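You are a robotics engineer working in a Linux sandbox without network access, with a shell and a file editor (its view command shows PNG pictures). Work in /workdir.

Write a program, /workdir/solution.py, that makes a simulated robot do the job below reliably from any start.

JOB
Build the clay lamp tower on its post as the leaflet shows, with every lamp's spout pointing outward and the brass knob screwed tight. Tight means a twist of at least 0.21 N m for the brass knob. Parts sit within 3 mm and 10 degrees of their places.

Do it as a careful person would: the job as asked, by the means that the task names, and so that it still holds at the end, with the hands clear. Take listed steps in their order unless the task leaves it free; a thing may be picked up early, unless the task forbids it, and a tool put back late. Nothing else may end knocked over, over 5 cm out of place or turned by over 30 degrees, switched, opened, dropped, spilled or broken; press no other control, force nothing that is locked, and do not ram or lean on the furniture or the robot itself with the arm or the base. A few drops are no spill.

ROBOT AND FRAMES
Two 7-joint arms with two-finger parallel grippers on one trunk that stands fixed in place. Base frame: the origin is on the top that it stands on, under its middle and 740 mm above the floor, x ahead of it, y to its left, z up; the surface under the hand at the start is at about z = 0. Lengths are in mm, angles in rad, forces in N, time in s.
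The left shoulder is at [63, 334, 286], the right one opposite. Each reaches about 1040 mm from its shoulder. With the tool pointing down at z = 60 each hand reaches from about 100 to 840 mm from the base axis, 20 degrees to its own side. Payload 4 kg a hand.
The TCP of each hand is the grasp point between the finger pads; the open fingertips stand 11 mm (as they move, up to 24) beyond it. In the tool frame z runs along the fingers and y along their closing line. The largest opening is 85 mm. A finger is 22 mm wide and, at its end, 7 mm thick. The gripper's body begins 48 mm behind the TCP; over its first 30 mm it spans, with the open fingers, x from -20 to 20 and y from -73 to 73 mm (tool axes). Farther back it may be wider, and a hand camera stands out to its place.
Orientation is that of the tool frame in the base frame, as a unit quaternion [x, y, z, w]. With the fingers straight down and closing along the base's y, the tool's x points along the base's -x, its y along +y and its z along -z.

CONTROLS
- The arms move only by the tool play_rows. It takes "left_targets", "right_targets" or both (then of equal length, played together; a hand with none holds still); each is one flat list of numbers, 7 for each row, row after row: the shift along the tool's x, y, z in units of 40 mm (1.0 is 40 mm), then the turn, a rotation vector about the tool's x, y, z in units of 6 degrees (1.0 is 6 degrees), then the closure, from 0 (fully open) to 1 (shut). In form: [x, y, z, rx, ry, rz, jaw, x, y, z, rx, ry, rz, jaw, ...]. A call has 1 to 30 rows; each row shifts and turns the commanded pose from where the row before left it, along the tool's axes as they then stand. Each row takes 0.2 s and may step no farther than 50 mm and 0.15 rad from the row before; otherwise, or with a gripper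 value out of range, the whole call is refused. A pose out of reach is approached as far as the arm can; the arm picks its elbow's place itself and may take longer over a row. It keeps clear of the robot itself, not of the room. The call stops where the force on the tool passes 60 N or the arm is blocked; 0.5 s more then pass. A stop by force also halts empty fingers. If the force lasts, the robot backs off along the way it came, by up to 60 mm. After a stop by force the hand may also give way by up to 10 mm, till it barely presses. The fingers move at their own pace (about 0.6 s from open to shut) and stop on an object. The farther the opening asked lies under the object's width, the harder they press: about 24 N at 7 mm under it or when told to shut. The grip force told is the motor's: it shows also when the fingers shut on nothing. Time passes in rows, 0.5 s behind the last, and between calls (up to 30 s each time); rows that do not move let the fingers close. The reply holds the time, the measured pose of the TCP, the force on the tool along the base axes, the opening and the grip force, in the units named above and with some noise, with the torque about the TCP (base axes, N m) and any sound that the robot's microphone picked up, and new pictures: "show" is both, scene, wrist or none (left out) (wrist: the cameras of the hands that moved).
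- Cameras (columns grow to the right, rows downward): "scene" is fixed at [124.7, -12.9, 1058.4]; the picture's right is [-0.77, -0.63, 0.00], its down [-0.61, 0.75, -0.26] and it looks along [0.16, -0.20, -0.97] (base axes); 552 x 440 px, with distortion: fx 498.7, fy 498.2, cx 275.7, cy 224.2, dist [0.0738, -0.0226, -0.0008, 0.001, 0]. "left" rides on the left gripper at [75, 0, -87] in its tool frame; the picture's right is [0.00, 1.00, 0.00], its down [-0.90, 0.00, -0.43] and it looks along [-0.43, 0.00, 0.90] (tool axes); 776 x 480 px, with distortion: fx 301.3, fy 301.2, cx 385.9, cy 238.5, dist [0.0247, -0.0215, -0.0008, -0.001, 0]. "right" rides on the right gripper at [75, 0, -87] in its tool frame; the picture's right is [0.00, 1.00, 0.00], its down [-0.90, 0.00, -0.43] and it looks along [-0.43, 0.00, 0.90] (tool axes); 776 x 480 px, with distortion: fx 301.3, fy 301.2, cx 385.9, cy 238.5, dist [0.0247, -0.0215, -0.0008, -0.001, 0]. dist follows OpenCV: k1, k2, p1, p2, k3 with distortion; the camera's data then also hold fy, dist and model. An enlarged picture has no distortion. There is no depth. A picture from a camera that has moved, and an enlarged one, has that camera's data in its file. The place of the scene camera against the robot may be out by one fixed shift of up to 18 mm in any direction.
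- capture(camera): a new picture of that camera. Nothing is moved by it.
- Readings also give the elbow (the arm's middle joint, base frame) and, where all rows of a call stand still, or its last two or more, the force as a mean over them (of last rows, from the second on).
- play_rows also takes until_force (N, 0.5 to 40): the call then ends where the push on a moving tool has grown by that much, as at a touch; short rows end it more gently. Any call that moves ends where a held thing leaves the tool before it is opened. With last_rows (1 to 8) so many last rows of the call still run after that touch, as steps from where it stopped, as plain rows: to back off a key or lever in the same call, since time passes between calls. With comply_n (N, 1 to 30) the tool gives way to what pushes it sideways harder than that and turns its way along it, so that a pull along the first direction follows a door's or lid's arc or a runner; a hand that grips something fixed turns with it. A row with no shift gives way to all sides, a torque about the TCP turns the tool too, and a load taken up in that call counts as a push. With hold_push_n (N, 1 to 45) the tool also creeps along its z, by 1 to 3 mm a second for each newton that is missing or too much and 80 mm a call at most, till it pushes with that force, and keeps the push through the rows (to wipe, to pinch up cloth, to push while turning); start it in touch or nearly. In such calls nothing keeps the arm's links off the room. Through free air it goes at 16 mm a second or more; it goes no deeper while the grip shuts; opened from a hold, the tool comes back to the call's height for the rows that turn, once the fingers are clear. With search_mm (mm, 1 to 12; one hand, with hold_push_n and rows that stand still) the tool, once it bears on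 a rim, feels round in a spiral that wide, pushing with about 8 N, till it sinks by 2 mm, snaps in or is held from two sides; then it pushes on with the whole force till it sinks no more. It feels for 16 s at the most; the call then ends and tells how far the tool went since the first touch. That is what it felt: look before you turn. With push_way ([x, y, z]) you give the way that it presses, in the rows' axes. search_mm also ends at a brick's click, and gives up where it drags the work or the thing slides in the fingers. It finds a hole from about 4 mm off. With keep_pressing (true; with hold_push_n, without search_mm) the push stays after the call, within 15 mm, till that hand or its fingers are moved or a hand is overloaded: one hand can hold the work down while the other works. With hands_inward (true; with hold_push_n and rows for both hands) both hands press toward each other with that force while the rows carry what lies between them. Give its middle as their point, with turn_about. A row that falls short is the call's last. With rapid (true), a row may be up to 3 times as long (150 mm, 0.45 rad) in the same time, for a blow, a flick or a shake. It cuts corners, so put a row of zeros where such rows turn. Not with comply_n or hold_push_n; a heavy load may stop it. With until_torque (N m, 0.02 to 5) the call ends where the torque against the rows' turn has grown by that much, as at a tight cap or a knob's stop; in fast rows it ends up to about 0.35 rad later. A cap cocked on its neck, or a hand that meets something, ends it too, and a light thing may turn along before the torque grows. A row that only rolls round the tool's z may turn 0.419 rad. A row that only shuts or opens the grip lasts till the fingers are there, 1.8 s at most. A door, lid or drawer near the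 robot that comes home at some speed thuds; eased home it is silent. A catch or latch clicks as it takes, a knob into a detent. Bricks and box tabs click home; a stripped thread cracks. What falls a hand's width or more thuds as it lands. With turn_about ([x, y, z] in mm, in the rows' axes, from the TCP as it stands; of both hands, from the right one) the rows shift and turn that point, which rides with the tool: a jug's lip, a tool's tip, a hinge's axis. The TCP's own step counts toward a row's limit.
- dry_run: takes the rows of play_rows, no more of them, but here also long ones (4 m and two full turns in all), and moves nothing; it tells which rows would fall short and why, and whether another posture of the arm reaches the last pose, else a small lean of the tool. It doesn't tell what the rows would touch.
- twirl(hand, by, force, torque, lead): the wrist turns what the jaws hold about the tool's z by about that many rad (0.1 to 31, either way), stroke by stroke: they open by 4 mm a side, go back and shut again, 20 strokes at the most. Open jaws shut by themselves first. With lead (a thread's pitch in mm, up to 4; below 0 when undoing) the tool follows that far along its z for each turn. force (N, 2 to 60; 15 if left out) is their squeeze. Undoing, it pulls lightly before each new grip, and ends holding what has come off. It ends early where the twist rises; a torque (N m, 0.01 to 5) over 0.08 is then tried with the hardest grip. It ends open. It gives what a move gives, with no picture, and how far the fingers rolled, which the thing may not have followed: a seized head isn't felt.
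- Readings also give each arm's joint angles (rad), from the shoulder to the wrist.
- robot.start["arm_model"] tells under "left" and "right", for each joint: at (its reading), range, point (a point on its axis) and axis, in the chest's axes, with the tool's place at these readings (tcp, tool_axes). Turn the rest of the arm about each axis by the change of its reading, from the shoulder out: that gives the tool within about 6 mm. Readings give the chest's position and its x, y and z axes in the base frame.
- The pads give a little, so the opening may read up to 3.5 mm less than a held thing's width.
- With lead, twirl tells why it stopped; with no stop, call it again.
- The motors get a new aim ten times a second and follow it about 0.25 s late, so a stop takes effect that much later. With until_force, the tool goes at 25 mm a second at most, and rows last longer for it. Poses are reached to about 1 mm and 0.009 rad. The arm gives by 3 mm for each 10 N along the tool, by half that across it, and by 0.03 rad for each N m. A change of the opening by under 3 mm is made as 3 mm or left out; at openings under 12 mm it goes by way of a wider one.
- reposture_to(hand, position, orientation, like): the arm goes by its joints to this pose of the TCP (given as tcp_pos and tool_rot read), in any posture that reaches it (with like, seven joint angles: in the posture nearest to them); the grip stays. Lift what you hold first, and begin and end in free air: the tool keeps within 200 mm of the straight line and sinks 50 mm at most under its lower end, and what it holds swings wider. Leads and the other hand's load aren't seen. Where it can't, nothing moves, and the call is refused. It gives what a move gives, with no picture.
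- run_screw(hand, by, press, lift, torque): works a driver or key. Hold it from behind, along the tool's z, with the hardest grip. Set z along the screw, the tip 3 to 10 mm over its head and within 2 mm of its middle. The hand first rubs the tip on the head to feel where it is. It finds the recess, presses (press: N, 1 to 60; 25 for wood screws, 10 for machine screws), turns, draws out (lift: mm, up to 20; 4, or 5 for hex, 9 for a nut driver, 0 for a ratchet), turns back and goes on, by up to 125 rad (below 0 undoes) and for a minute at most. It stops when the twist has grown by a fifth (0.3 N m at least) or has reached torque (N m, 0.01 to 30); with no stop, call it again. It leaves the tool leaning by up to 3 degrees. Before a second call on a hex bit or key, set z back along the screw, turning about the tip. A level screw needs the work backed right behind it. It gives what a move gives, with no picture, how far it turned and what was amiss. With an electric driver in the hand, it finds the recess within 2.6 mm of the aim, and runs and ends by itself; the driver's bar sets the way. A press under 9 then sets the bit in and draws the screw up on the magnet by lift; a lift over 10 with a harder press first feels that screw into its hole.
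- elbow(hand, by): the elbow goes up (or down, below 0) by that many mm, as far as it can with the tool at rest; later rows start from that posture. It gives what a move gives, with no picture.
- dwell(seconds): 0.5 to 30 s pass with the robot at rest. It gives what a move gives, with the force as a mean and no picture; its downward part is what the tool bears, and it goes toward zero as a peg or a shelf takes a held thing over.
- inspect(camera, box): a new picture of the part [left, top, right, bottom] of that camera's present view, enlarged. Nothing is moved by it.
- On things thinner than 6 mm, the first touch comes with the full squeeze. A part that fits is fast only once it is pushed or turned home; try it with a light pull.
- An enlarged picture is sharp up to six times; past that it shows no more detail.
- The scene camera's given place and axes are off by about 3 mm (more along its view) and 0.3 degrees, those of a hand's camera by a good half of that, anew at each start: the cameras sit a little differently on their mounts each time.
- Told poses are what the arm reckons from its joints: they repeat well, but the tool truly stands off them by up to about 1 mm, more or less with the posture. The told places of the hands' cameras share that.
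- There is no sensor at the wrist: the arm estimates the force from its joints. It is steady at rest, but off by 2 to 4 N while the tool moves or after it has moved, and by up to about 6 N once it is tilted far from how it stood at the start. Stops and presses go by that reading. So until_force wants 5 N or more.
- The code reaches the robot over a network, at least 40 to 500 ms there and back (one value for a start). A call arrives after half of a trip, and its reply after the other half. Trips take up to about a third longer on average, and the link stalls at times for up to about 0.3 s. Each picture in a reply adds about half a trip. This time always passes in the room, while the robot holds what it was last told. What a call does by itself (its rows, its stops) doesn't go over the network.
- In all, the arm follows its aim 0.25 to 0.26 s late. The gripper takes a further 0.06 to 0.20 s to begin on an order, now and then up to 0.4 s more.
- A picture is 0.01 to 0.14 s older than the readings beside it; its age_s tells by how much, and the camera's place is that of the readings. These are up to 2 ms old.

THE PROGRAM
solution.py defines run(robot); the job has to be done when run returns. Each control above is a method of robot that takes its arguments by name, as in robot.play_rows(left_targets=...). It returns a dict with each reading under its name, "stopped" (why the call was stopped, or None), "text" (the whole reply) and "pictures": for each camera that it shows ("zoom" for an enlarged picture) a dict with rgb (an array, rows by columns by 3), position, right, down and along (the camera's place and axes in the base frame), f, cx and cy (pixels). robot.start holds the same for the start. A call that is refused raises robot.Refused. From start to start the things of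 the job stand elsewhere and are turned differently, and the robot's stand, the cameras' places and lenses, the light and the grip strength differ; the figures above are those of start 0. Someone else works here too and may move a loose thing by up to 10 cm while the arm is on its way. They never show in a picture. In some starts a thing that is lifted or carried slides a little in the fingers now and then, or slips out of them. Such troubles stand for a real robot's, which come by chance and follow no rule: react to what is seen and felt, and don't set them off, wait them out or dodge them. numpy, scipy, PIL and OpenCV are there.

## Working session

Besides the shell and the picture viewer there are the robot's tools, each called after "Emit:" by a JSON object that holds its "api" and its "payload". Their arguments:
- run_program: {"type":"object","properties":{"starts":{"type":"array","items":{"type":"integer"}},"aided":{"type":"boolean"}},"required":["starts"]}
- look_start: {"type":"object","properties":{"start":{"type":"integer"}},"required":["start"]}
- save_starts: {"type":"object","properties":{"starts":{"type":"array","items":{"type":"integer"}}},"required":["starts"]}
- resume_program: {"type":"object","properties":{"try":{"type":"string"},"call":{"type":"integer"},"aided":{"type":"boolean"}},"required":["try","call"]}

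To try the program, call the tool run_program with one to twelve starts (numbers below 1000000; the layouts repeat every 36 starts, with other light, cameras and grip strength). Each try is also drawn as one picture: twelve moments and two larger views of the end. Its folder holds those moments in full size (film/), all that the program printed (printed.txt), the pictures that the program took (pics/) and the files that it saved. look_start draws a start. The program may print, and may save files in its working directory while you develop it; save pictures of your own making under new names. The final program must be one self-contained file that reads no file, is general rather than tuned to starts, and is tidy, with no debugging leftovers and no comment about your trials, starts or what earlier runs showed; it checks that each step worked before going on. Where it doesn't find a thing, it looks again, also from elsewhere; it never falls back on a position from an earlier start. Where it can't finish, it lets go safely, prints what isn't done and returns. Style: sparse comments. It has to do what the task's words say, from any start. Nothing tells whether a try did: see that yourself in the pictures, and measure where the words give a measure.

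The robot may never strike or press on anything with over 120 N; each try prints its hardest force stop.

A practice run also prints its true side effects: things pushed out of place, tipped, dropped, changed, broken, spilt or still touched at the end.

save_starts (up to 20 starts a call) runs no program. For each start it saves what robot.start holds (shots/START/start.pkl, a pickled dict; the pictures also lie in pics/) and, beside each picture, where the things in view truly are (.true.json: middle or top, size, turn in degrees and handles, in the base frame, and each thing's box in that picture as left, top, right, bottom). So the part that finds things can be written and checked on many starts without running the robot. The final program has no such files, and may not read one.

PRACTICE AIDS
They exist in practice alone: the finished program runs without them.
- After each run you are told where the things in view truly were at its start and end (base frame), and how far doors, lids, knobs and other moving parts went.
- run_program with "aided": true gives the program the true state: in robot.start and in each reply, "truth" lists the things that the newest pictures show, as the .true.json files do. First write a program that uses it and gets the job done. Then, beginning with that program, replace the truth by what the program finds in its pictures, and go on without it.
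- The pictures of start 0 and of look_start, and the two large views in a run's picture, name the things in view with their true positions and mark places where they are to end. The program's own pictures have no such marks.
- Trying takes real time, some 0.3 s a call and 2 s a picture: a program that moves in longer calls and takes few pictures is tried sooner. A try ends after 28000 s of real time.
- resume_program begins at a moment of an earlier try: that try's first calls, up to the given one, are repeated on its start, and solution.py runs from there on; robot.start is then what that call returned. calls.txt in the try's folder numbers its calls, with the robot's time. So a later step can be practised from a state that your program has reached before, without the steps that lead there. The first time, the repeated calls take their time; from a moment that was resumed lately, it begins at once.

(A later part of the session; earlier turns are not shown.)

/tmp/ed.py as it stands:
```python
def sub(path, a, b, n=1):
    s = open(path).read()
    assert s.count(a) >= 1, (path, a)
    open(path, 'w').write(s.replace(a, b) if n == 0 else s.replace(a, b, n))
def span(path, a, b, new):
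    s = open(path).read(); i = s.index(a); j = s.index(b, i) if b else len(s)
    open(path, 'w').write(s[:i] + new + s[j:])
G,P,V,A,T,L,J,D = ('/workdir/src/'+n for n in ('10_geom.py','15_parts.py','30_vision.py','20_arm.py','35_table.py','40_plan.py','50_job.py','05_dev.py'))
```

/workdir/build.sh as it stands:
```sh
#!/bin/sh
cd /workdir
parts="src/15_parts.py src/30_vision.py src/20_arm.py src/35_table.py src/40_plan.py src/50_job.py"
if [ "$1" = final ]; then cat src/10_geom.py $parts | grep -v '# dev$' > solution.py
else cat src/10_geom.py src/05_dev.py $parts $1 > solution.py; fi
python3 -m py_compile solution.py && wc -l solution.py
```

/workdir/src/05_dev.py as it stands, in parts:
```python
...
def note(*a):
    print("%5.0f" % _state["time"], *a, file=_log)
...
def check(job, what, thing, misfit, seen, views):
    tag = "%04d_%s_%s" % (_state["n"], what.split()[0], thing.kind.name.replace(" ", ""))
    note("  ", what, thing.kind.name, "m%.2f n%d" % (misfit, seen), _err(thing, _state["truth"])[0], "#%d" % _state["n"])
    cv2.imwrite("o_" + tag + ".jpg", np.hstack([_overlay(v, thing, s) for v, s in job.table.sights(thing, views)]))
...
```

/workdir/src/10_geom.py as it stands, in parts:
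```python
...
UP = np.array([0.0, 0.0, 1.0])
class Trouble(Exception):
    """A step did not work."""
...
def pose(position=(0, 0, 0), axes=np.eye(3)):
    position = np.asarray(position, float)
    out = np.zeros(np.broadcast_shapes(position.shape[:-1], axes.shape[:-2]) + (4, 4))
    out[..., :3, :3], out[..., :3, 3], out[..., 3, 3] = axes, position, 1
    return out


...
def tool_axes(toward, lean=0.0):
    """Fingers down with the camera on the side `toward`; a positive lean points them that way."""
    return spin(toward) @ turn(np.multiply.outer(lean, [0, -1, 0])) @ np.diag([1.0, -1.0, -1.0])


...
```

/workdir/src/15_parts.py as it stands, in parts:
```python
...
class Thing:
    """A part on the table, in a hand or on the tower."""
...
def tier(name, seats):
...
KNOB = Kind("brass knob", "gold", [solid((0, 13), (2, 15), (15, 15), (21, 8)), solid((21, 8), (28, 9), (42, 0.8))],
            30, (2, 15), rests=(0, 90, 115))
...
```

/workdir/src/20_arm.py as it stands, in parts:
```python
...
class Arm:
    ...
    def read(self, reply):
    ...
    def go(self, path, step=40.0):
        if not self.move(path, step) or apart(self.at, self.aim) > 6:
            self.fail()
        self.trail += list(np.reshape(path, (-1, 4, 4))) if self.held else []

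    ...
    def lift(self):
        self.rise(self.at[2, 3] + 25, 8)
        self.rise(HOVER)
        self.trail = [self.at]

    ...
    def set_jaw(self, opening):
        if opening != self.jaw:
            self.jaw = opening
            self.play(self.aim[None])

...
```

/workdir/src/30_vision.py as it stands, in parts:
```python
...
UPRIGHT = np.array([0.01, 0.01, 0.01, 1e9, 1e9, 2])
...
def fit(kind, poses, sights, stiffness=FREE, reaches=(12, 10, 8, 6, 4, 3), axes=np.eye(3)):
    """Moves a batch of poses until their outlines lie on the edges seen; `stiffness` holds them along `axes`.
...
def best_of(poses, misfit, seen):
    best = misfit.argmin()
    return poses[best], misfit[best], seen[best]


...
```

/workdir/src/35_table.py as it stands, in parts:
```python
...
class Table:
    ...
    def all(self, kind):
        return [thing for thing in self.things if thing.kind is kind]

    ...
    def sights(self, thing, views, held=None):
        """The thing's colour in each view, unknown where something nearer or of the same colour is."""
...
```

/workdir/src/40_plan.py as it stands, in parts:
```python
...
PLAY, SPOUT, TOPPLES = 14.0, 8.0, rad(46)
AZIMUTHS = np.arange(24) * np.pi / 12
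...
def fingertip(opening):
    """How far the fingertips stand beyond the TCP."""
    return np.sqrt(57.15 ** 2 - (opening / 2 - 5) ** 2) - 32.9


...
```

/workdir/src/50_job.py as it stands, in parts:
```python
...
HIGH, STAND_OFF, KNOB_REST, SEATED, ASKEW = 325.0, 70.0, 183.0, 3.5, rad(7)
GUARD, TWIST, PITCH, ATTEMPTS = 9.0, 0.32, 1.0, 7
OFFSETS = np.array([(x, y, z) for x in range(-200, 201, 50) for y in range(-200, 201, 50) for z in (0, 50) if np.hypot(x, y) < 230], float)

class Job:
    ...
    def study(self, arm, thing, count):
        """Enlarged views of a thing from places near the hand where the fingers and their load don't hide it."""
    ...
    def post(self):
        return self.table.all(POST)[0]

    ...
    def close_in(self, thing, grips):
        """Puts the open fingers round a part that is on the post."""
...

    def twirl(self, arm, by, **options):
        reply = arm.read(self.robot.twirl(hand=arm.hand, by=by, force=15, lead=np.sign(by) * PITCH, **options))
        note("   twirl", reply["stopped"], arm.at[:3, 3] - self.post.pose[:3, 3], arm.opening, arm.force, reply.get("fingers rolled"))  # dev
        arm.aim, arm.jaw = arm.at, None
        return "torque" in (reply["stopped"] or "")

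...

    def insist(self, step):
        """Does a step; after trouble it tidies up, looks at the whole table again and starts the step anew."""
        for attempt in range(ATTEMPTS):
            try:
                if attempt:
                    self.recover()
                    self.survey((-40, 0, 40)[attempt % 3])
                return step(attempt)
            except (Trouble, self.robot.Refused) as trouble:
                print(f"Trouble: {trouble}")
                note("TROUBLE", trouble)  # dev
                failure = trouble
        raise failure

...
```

Emit:
{"api": "resume_program", "payload": {"try": "021_start51", "call": 667, "aided": true}}

```text
start 51: the program ran to its end; ended at 1263 s after 255 calls; force stops 0; side effects: none; picture: runs/027_start51/film.png
truly, at the start (base frame, mm): lamp tower foot middle [247.0, 112.0, 97.0], turned -175.0 degrees; short bead middle [419.0, 160.0, 14.0], turned -31.0 degrees; wide tier middle [333.0, 395.0, 28.0], turned -45.0 degrees; red oil lamp middle [189.0, 259.0, 25.0], turned -75.0 degrees; red oil lamp middle [184.0, 341.0, 25.0], turned -110.0 degrees; red oil lamp middle [188.0, 420.0, 25.0], turned -60.0 degrees; red oil lamp middle [279.0, 256.0, 25.0], turned -100.0 degrees; tall bead middle [362.0, -7.0, 35.0], turned -85.0 degrees; narrow tier middle [385.0, -207.0, 28.0], turned -164.0 degrees; yellow oil lamp middle [170.0, -32.0, 25.0], turned -32.0 degrees; yellow oil lamp middle [184.0, -118.0, 25.0], turned -110.0 degrees; yellow oil lamp middle [153.0, -202.0, 25.0], turned -36.0 degrees; yellow oil lamp middle [282.0, -53.0, 25.0], turned 82.0 degrees; brass knob middle [154.0, -274.0, 27.0], turned -96.0 degrees; leaflet middle [576.0, 149.0,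 133.0], turned -92.0 degrees; narrow tier board middle [288.0, -139.0, 6.0], turned -90.0 degrees
truly, at the end (base frame, mm): lamp tower foot middle [246.0, 112.0, 97.0], turned -175.0 degrees; short bead middle [246.0, 113.0, 54.0], turned -1.0 degrees; wide tier middle [246.0, 113.0, 84.0], turned -84.0 degrees; red oil lamp middle [254.0, 34.0, 81.0], turned 5.0 degrees; red oil lamp middle [325.0, 121.0, 81.0], turned 96.0 degrees; red oil lamp middle [167.0, 105.0, 81.0], turned -84.0 degrees; red oil lamp middle [238.0, 193.0, 81.0], turned -174.0 degrees; tall bead middle [247.0, 113.0, 123.0], turned -55.0 degrees; narrow tier middle [247.0, 113.0, 162.0], turned -85.0 degrees; yellow oil lamp middle [208.0, 67.0, 159.0], turned -40.0 degrees; yellow oil lamp middle [200.0, 153.0, 159.0], turned -131.0 degrees; yellow oil lamp middle [293.0, 74.0, 159.0], turned 49.0 degrees; yellow oil lamp middle [287.0, 160.0, 159.0], turned 141.0 degrees; brass knob middle [246.0, 112.0, 199.0], turned 89.0 degrees; cloth middle [276.0, 702.0, 26.0], its own corners [[273.0, 703.0, 1.0], [233.0, 795.0, 10.0], [225.0, 652.0, 16.0], [221.0, 599.0, 1.0]], 20% lying open; wide tier board middle [288.0, 360.0, 6.0], turned -90.0 degrees
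[]
```

```bash
cd /workdir && grep -E "examine|accepted|TROUBLE|elbow|plan|twirl|tight|still" runs/027_start51/log.txt | cut -c1-190; echo; echo 28; grep -E "tight|twirl" runs/021_start28/log.txt | cut -c1-200; for s in 64 60; do n=$(grep -n "TROUBLE" runs/021_start$s/log.txt | head -1 | cut -d: -f1); sed -n "$((n-7)),$((n+1))p" runs/021_start$s/log.txt | cut -c1-190; done
```

```text
  822    examine red lamp m0.10 n64 err [-0.7  1.2 -1.2] tilt 0/0 dyaw 0.3 #15
  822 accepted True
  829    examine red lamp m0.17 n49 err [-0.6  1.8 -1.5] tilt 0/0 dyaw -0.1 #24
  829 accepted True
  838    examine red lamp m0.33 n64 err [ 0.1  1.9 -1.2] tilt 0/0 dyaw -1.6 #33
  838 accepted True
  847    examine red lamp m0.11 n49 err [ 0.   1.5 -1.3] tilt 0/0 dyaw -0.2 #43
  847 accepted True
  853    examine yellow lamp m0.14 n63 err [ 0.1  1.2 -1.6] tilt 0/0 dyaw 0.3 #52
  853 accepted True
  859    examine yellow lamp m0.20 n58 err [-0.5  1.5 -1.6] tilt 0/0 dyaw 0.3 #61
  859 accepted True
  866    examine yellow lamp m0.23 n64 err [ 0.1  0.9 -1.2] tilt 0/0 dyaw 0.4 #70
  866 accepted True
  873    examine yellow lamp m0.17 n59 err [-0.2  1.6 -1.1] tilt 0/0 dyaw 0.5 #79
  873 accepted True
  881    examine brass knob m0.51 n92 err [ 0.8  2.5 -0.9] tilt 90/90 dyaw 0.0 #88
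  889 plan brass knob left cost 11.2 SHIFT w30 tilt 90 lean 125 az 0 z -4 | world slant 35 toward -98
  939    examine brass knob m0.26 n88 err [-0.   2.   0.2] tilt 114/115 dyaw 0.0 #127
  939 plan brass knob left cost 4.6 SHIFT w30 tilt 114 lean 105 az 0 z 4 | world slant 9 toward -108
  986    examine brass knob m0.65 n71 err [ 0.3  1.3 -0. ] tilt 0/0 dyaw 0.0 #161
  986 plan brass knob left cost 1.4 direct tilt 0 lean 0 az 60 z 28 | world slant 0 toward -73
 1102    twirl None [  0.1  -1.5 209.8] 44.9 [-2.2 -0.5  0.3] 15.359
 1162    twirl None [ -0.1  -1.6 207.3] 44.9 [-1.5 -0.4 -0.5] 12.566
 1218    twirl the twist at the wrist rose to the torque asked for [ -0.1  -1.4 205.1] 44.4 [-0.6 -0.3 -1. ] 9.879
 1226    tight [247.7 113.5 177.7] brass knob m0.72 n68 err [ 1.7  1.5 -0.3] tilt 0/0 dyaw 0.0 #223
 1263    still there? red lamp m1.11 n172 d[-2.7  0.7 -2. ] r[-0.3  0.4  0.4]
 1263    still there? red lamp m1.05 n66 d[-0.4  1.3 -0.8] r[ 0.5 -0.6  0. ]
 1263    still there? red lamp m0.73 n158 d[ 1.2 -0.6 -1.4] r[-0.3 -0.6  0.1]
 1263    still there? red lamp m0.80 n151 d[-1.6 -0.1 -1.4] r[ 0.  -0.8 -0.2]
 1263    still there? yellow lamp m0.84 n161 d[ 1.3  0.3 -2.1] r[-0.9 -1.7  0.1]
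 1263    still there? yellow lamp m0.71 n184 d[-0.4  0.1 -1.7] r[ 0.2  0.5 -0.2]
 1263    still there? yellow lamp m0.82 n141 d[-0.   0.3 -1.2] r[-1.3  0.   0.1]
 1263    still there? yellow lamp m0.94 n129 d[ 0.6  0.2 -1.4] r[-0.1 -1.7  0.1]

28
 1109    twirl None [  0.6  -1.  205.1] 44.5 [-1.6 -0.7  0.7] 15.359
 1169    twirl None [  1.2  -1.1 202.1] 44.5 [-1.4 -0.1 -1.1] 12.566
 1210    twirl the twist at the wrist rose to the torque asked for [  1.   -1.3 200.8] 44.5 [-1.5 -0.2 -0.8] 5.271
 1219    tight [267.  213.8 178.4] brass knob m0.58 n66 err [ 1.   0.8 -0.6] tilt 0/0 dyaw 0.0 #775
  272    lowered [-0.4 -0.1  0.1] [-0.2 -0.2  0.2] [-0.8 -0.9  4.1] 47.4
  282    look red lamp [0. 0. 0.]
  284    look red lamp [  0. 150.   0.]
  284    examine red lamp m0.17 n64 err [ 0.3  0.2 -0.5] tilt 0/0 dyaw 0.2 #232
  284 plan red lamp left cost 1.9 direct tilt 0 lean 0 az 45 z 33 | world slant 0 toward -45
  291    confirm d[-0.3  0.6  0. ] r[-0.  0. -0.] red lamp m0.13 n27 err [-0.4 -0.  -0.5] tilt 0/0 dyaw 0.2 #237
  295    confirm d[0.3 2.5 0.1] r[ 0.  -0.   0.1] red lamp m3.00 n24 err [-22.3  89.2  -0.6] tilt 0/0 dyaw 17.1 #240
  295 TROUBLE the red lamp has been moved
  318    unwind left [-0.9  0.2  0.3  1.6 -0.1  1.4  1.2]
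  712    confirm d[-0.6  0.3 -0.2] r[-37.4  -0.2 114.2] yellow lamp m0.80 n15 err [ 1.6 -4.   0.5] tilt 0/45 dyaw 0.0 #508
  712 plan yellow lamp right cost 2.1 direct tilt 0 lean 0 az 180 z 36 | world slant 0 toward 66
  719    confirm d[0.  1.5 0. ] r[ -0.    0.1 -40. ] yellow lamp m1.04 n21 err [ 5.7 -4.8  0.5] tilt 0/45 dyaw 0.0 #512
  719 plan yellow lamp right cost 2.1 direct tilt 0 lean 0 az 165 z 36 | world slant 0 toward 91
  726    confirm d[-0.5  0.9  0. ] r[ 0.  -0.   0.1] yellow lamp m1.31 n23 err [ 6.5 -5.3  0.5] tilt 0/45 dyaw 0.0 #516
  730    confirm d[-0.5  1.1 -0. ] r[-0.   0.   0.1] yellow lamp m0.94 n10 err [ 6.8 -5.3  0.5] tilt 0/45 dyaw 0.0 #519
  732    gripped 39.9 0.5 [-0.1 -0.5  0.2] [-0.4 -1.1 -0.9]
  732 TROUBLE the fingers missed the yellow lamp
  758    unwind left [-0.7  0.2  0.6  1.6 -0.1  1.4  1.3]
```

```bash
cd /workdir && for d in runs/0{18,19,21}_*; do echo -n "$d "; grep twirl $d/log.txt | sed 's/the twist at the wrist rose to the torque asked for/T/' | python3 -c "
import sys,re
L=[l for l in sys.stdin]; z=[re.findall(r'-?\d+\.?\d*',l.split('[')[1].split(']')[0])[2] for l in L]; r=[float(l.split()[-1]) for l in L]
print(z,r,round(sum(r),1),end=' ')"; grep "tight" $d/log.txt | sed 's/.*tight//' | cut -c1-70; echo; done | grep -v '^$'; tail -5 runs/021_start28/calls.txt; grep -n twirl runs/021_start28/calls.txt
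```

```text
runs/018_start17 ['207.6', '205.2', '204.7'] [16.581, 12.566, 8.936] 38.1  [ 424.8 -191.6  177.2] brass knob m0.83 n62 err [-0.2  1.4 -0.8] tilt
runs/018_start18 ['207.8', '205.7', '204.8'] [15.184, 13.788, 8.762] 37.7  [ 399.  -188.7  177.8] brass knob m0.56 n74 err [ 1.   0.3 -0.2] tilt
runs/018_start19 ['207.', '206.1', '204.4'] [16.406, 12.566, 8.762] 37.7  [ 423.2 -176.2  177.9] brass knob m0.56 n74 err [ 2.2  0.8 -0.1] tilt
runs/018_start20 ['206.3', '203.9', '202.3'] [16.406, 12.566, 8.762] 37.7  [ 397.1 -189.5  177.6] brass knob m0.97 n61 err [-0.9  0.5 -0.4] tilt
runs/018_start21 ['209.3', '207.8', '206.4'] [15.359, 12.741, 9.652] 37.8  [ 388.3 -181.5  178.1] brass knob m0.62 n74 err [-1.7 -1.5  0.1] tilt
runs/018_start22 [] [] 0 
runs/018_start23 ['208.7', '207.', '205.8'] [15.184, 12.566, 10.088] 37.8  [ 378.2 -181.6  177.8] brass knob m0.51 n73 err [ 0.2 -1.6 -0.2] tilt
runs/018_start26 ['208.6', '207.3', '206.2'] [15.533, 15.708, 6.51] 37.8  [ 398.8 -174.5  176.9] brass knob m0.67 n68 err [-0.2  0.5 -1.1] tilt
runs/018_start27 ['207.5', '205.5', '204.6'] [15.708, 13.788, 8.308] 37.8  [ 407.1 -183.6  178.3] brass knob m0.60 n72 err [-1.9  0.4  0.3] tilt
runs/018_start29 ['207.7', '205.5', '204.8'] [15.533, 13.614, 8.744] 37.9  [ 418.4 -189.5  177.5] brass knob m0.53 n72 err [-0.6  0.5 -0.5] tilt
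runs/018_start32 ['207.2', '205.', '203.8'] [15.533, 13.614, 8.762] 37.9  [ 414.4 -188.5  177.9] brass knob m0.81 n71 err [ 0.4  0.5 -0.1] tilt
runs/018_start8 ['207.4', '205.2', '204.6'] [16.755, 15.708, 5.428] 37.9  [216.   16.3 177.2] brass knob m0.56 n73 err [ 1.   1.3 -0.8] tilt 0/
runs/019_start0 ['209.1', '208.1', '207.'] [15.708, 15.882, 5.603] 37.2  [ 398.3 -189.6  177.1] brass knob m0.55 n68 err [ 0.3  0.4 -0.9] tilt
runs/019_start1 ['206.5', '204.1', '201.6'] [16.581, 12.566, 8.762] 37.9  [319.2  10.8 178.4] brass knob m0.69 n63 err [-1.8  0.8  0.4] tilt 0/
runs/019_start13 ['207.8', '206.1', '204.3', '204.1'] [16.406, 12.566, 9.826, 0.017] 38.8  [ 464.  -238.8  177.9] brass knob m0.65 n70 err [-0.  -0.8 -0.1] tilt
runs/019_start14 ['208.4', '206.9', '205.6'] [15.184, 13.614, 8.744] 37.5  [ 443.1 -235.9  177.1] brass knob m0.48 n74 err [ 1.1  1.1 -0.9] tilt
runs/019_start16 ['208.2', '206.2', '204.7'] [15.359, 15.882, 6.51] 37.8  [ 375.4 -180.5  177.3] brass knob m0.59 n69 err [ 0.4  1.5 -0.7] tilt
runs/019_start2 ['207.1', '205.6', '204.4'] [15.708, 12.566, 9.791] 38.1  [ 430.6 -235.   177.8] brass knob m0.56 n73 err [ 0.6 -0.  -0.2] tilt
runs/019_start25 ['208.6', '205.3', '203.5'] [15.359, 15.708, 6.964] 38.0  [ 378.9 -253.4  177.5] brass knob m0.57 n70 err [-0.1 -1.4 -0.5] tilt
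runs/019_start28 [] [] 0 
runs/019_start3 ['208.4', '206.4', '205.5'] [15.184, 15.708, 6.964] 37.9  [ 384.9 -172.1  177.5] brass knob m0.50 n72 err [-1.1 -1.1 -0.5] tilt
runs/019_start30 ['205.7', '204.4', '204.4'] [16.232, 12.566, 8.762] 37.6  [ 367.  -135.4  176.8] brass knob m0.79 n65 err [ 1.   0.6 -1.2] tilt
runs/019_start33 ['208.2', '206.8', '206.'] [15.533, 15.708, 6.493] 37.7  [ 395.2 -202.3  177.3] brass knob m0.61 n70 err [ 0.2 -0.3 -0.7] tilt
runs/019_start34 [] [] 0 
runs/021_start28 ['205.1', '202.1', '200.8'] [15.359, 12.566, 5.271] 33.2  [267.  213.8 178.4] brass knob m0.58 n66 err [ 1.   0.8 -0.6] tilt 0/
runs/021_start34 ['209.', '206.3', '205.3'] [15.184, 15.882, 6.51] 37.6  [ 383.6 -247.8  178.1] brass knob m0.63 n67 err [-1.4 -0.8  0.1] tilt
runs/021_start37 ['207.5', '206.', '204.2', '204.3'] [16.232, 12.566, 12.566, 0.192] 41.6  [321.4  11.  177. ] brass knob m0.60 n62 err [ 0.4  1.  -1. ] tilt 0/
runs/021_start41 ['208.', '206.', '204.3'] [15.184, 15.882, 6.946] 38.0  [324.4 196.9 177.9] brass knob m0.61 n72 err [-0.6 -0.1 -0.1] tilt 0/
runs/021_start44 ['207.1', '205.7', '204.6'] [15.533, 12.566, 9.652] 37.8  [214.9  14.4 177.6] brass knob m0.59 n57 err [-0.1 -0.6 -0.4] tilt 0/
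runs/021_start51 [] [] 0 
runs/021_start56 ['208.4', '206.1', '204.8'] [15.184, 15.882, 6.946] 38.0  [ 398.6 -190.5  177.9] brass knob m0.55 n73 err [ 0.6 -0.5 -0.1] tilt
runs/021_start58 ['210.3', '209.6', '209.'] [15.708, 15.708, 6.493] 37.9  [398.8 109.7 178. ] brass knob m0.96 n61 err [ 0.8 -0.3 -0. ] tilt 0/
runs/021_start60 ['206.8', '204.2', '201.8'] [15.01, 12.566, 10.088] 37.7  [230.  210.6 177.6] brass knob m0.67 n66 err [-2.   0.6 -0.4] tilt 0/
runs/021_start64 ['207.2', '203.9', '201.8'] [15.533, 15.708, 6.336] 37.6  [265.6 212.4 177.2] brass knob m0.62 n67 err [-0.4  0.4 -0.8] tilt 0/
runs/021_start66 ['211.2', '208.9', '208.2'] [15.882, 15.533, 6.51] 37.9  [ 365.7 -134.9  177.5] brass knob m0.60 n68 err [-0.3  1.1 -0.5] tilt
runs/021_start67 ['207.4', '205.7', '204.8'] [16.057, 12.566, 8.727] 37.4  [360.5 115.2 177.3] brass knob m0.74 n59 err [-2.5  1.2 -0.7] tilt 0/
807 1257.3 s capture
808 1257.9 s dry_run
809 1259.4 s play_rows
810 1261.8 s dwell
811 1263.1 s dwell
763:763 1108.9 s twirl
764:764 1168.8 s twirl
765:765 1210.1 s twirl
```

```bash
cd /workdir && export OMP_NUM_THREADS=1 && cat > /tmp/e.py <<'EOF'
exec(open('/tmp/ed.py').read())
span(J,"    def twirl(self, arm, by","    def insist(self",'''    def twirl(self, arm, height, by, **options):
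        """Turns the knob, which stands at about that height; tells how far the fingers rolled and whether the twist stopped them."""
        arm.set_jaw(KNOB.width + PLAY)
        arm.go(pose([*self.post.pose[:2, 3], height + KNOB_GRIP], arm.at[:3, :3]), 4)
        reply = arm.read(self.robot.twirl(hand=arm.hand, by=by, force=15, lead=np.sign(by) * PITCH, **options))
        note("   twirl", reply["stopped"], arm.at[:3, 3] - self.post.pose[:3, 3], arm.opening, arm.force, reply.get("fingers rolled"))  # dev
        arm.aim, arm.jaw = arm.at, None
        return abs(reply["fingers rolled"]), "torque" in (reply["stopped"] or "")

    def tighten(self, attempt):
        """Screws the knob down until even a fresh grip can't turn it, and looks whether it has come down onto the tier."""
        knob, home = self.table.all(KNOB)[0], self.stack - KNOB.height
        height, knob.pose[2, 3] = np.clip(knob.pose[2, 3], home, KNOB_REST), home
        arm = self.close_in(knob, pose(UP * (height - home + KNOB_GRIP), tool_axes(AZIMUTHS)))
        if attempt and self.jammed:
            self.twirl(arm, KNOB_REST, -2 * np.pi)
        for _ in range(8):
            rolled, stopped = self.twirl(arm, height, 31, torque=TWIST)
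            height, tight = max(height - PITCH * rolled / (2 * np.pi), home), stopped and rolled < 1
            if tight:
                break
        arm.set_jaw(KNOB.width + PLAY)
        arm.lift()
        views = self.study(arm, knob, 2)
        frame, misfit, seen = best_of(*fit(KNOB, knob.pose, self.table.sights(knob, views), UPRIGHT))
        check(self, "tight %s" % frame[:3, 3], Thing(KNOB, frame, knob.parts), misfit, seen, views)  # dev
        self.jammed = tight and misfit < 1.2 and frame[2, 3] > home + 3.5
        if self.jammed or not tight:
            knob.pose[2, 3] = frame[2, 3]
            raise Trouble("the knob did not go down tight")

''')
sub(J,"GUARD, TWIST, PITCH, ATTEMPTS = 9.0, 0.32, 1.0, 7","GUARD, TWIST, PITCH, ATTEMPTS = 9.0, 0.32, 1.0, 7\nKNOB_GRIP = 5.5 + fingertip(KNOB.width)")
EOF
python3 /tmp/e.py; ./build.sh; n=$(grep -n "TROUBLE" runs/021_start60/log.txt | head -1 | cut -d: -f1); sed -n "$((n-14)),$((n-7))p;$((n+1)),$((n+26))p" runs/021_start60/log.txt | cut -c1-170; grep -E "off:|survey" runs/021_start60/log.txt | head; cat dev/ov.py; python3 dev/ov.py runs/021_start60 050 051
```

```text
1757 solution.py
  693    look narrow tier [  0. -50.   0.]
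  693    verify d[ 0.8 -0.3 -0.7] r[-0.   0.1  0.2] narrow tier m0.14 n90 err [-0.2  0.3 -0.7] tilt 0/0 dyaw 0.2 #492
  693 DONE narrow tier real 1055 rss 495
  702    look yellow lamp [150. -50.   0.]
  705    look yellow lamp [150. 100.   0.]
  705    examine yellow lamp m0.43 n26 err [7.8 0.3 0.5] tilt 0/45 dyaw 0.0 #503
  705 plan yellow lamp right cost 1.2 direct tilt 0 lean 18 az -15 z 33 | world slant 18 toward -9
  712    confirm d[-0.6  0.3 -0.2] r[-37.4  -0.2 114.2] yellow lamp m0.80 n15 err [ 1.6 -4.   0.5] tilt 0/45 dyaw 0.0 #508
  758    unwind left [-0.7  0.2  0.6  1.6 -0.1  1.4  1.3]
  761       -> [-1.1  0.2  0.   1.6 -0.   1.4  1.2] [218.9 682.6 324.5]
  774    whole tower [ 0.6  1.8 -0.3] 0.88931397479561
  774    still there? red lamp m0.70 n103 d[-2.  -0.5 -0.7] r[ 0.3 -0.1 -0.8]
  774    still there? red lamp m0.78 n91 d[-0.3  0.4 -0.5] r[-0.   0.4  1.5]
  774    still there? red lamp m0.65 n112 d[ 1.8  0.5 -0.2] r[-0.7 -0.6  1.7]
  774    still there? red lamp m0.99 n66 d[-1.3 -0.1 -0.5] r[-0.3 -0.5 -1.8]
  774 survey: 15 things; offsets [ 0.9 -0.1 -0.7] [ 0.6  2.1 -0.9] real 1150
  774    off: yellow lamp [454.8 -51.2  13.4] err [-2.8  1.8  4.5] tilt 51/45 dyaw 0.0
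  774    off: brass knob [ 165.4 -180.6   21.6] err [-1.6  1.4 -5.4] tilt 103/90 dyaw 0.0
  783    look yellow lamp [0. 0. 0.]
  786    look yellow lamp [150.   0.   0.]
  786    examine yellow lamp m0.20 n64 err [-0.2 -0.9 -0.5] tilt 0/0 dyaw 0.1 #565
  786 plan yellow lamp right cost 1.3 direct tilt 0 lean 0 az -165 z 33 | world slant 0 toward -6
  796    confirm d[ 0.2 -1.1  0. ] r[ 0.   0.  -0.1] yellow lamp m0.21 n30 err [ 0.2  0.2 -0.5] tilt 0/0 dyaw 0.2 #570
  801    confirm d[ 0.4 -0.8  0. ] r[-0.  0. -0.] yellow lamp m0.28 n31 err [ 0.3 -0.1 -0.5] tilt 0/0 dyaw 0.1 #573
  803    gripped 47.2 16.7 [ 0.3 -0.8 -0.1] [-0.2  0.7  0.8]
  812    look narrow tier [ 0.  0. 50.]
  812    tower d[ 0.  -1.5 -0.2] r0.3 narrow tier m0.25 n85 err [-0.4  0.9 -0.2] tilt 0/0 dyaw 0.2 #582
  814    follow 0.69 n900 d[-0.1  0.2 -0.6] r[-0.7 -0.7  0.6] err [ 0.5 -0.  -0.7] tilt 1/2 dyaw -0.3 #585
  819    over the mouth [ 0.4  0.2 13.5] [ 0.1 -0.2  0. ] [0.  0.4 0.9]
  822    lowered [ 0.2  0.1 -0.2] [-0.2  0.   0. ] [0.9 1.1 0.8] 47.2
  829    look yellow lamp [-50. -50.   0.]
  829    verify d[ 0.5  0.2 -0.6] r[ 0.1 -0.2  0.5] yellow lamp m0.17 n32 err [0.8 0.2 0.9] tilt 0/0 dyaw -0.3 #597
  829 DONE yellow lamp real 1231 rss 495
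  835    look yellow lamp [0. 0. 0.]
   55 survey: 15 things; offsets [ 0.9 -0.1 -0.7] [ 0.6  2.1 -0.9] real 85
   55    off: yellow lamp [453.9 -50.3  13.4] err [-3.9  3.1  4.3] tilt 46/45 dyaw 0.0
   55    off: brass knob [ 168.2 -179.8   20.6] err [-1.8  1.2 -6.4] tilt 105/90 dyaw 0.0
  774 survey: 15 things; offsets [ 0.9 -0.1 -0.7] [ 0.6  2.1 -0.9] real 1150
  774    off: yellow lamp [454.8 -51.2  13.4] err [-2.8  1.8  4.5] tilt 51/45 dyaw 0.0
  774    off: brass knob [ 165.4 -180.6   21.6] err [-1.6  1.4 -5.4] tilt 103/90 dyaw 0.0
 1362 survey: 15 things; offsets [ 0.9 -0.1 -0.7] [ 0.6  2.1 -0.9] real 2189
import sys, cv2, numpy as np, glob, os
# ov.py run pattern... : contact sheet of overlays
d = sys.argv[1]; fs = []
for p in sys.argv[2:]: fs += sorted(glob.glob(f"{d}/o_*{p}*.jpg"))
tiles = []
for f in fs:
    im = cv2.imread(f)
    if 'map' in f: im = cv2.resize(im, (600, 300))
    for i in range(im.shape[1] // 300):
        t = im[:, 300 * i:300 * i + 300].copy(); cv2.putText(t, os.path.basename(f)[2:-4], (3, 12), 0, 0.42, (255, 255, 255), 1); tiles.append(t)
cols = min(5, len(tiles))
while len(tiles) % cols: tiles.append(np.zeros((300, 300, 3), 'u1'))
cv2.imwrite("my/a.png", np.vstack([np.hstack(tiles[i:i + cols]) for i in range(0, len(tiles), cols)]))
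```

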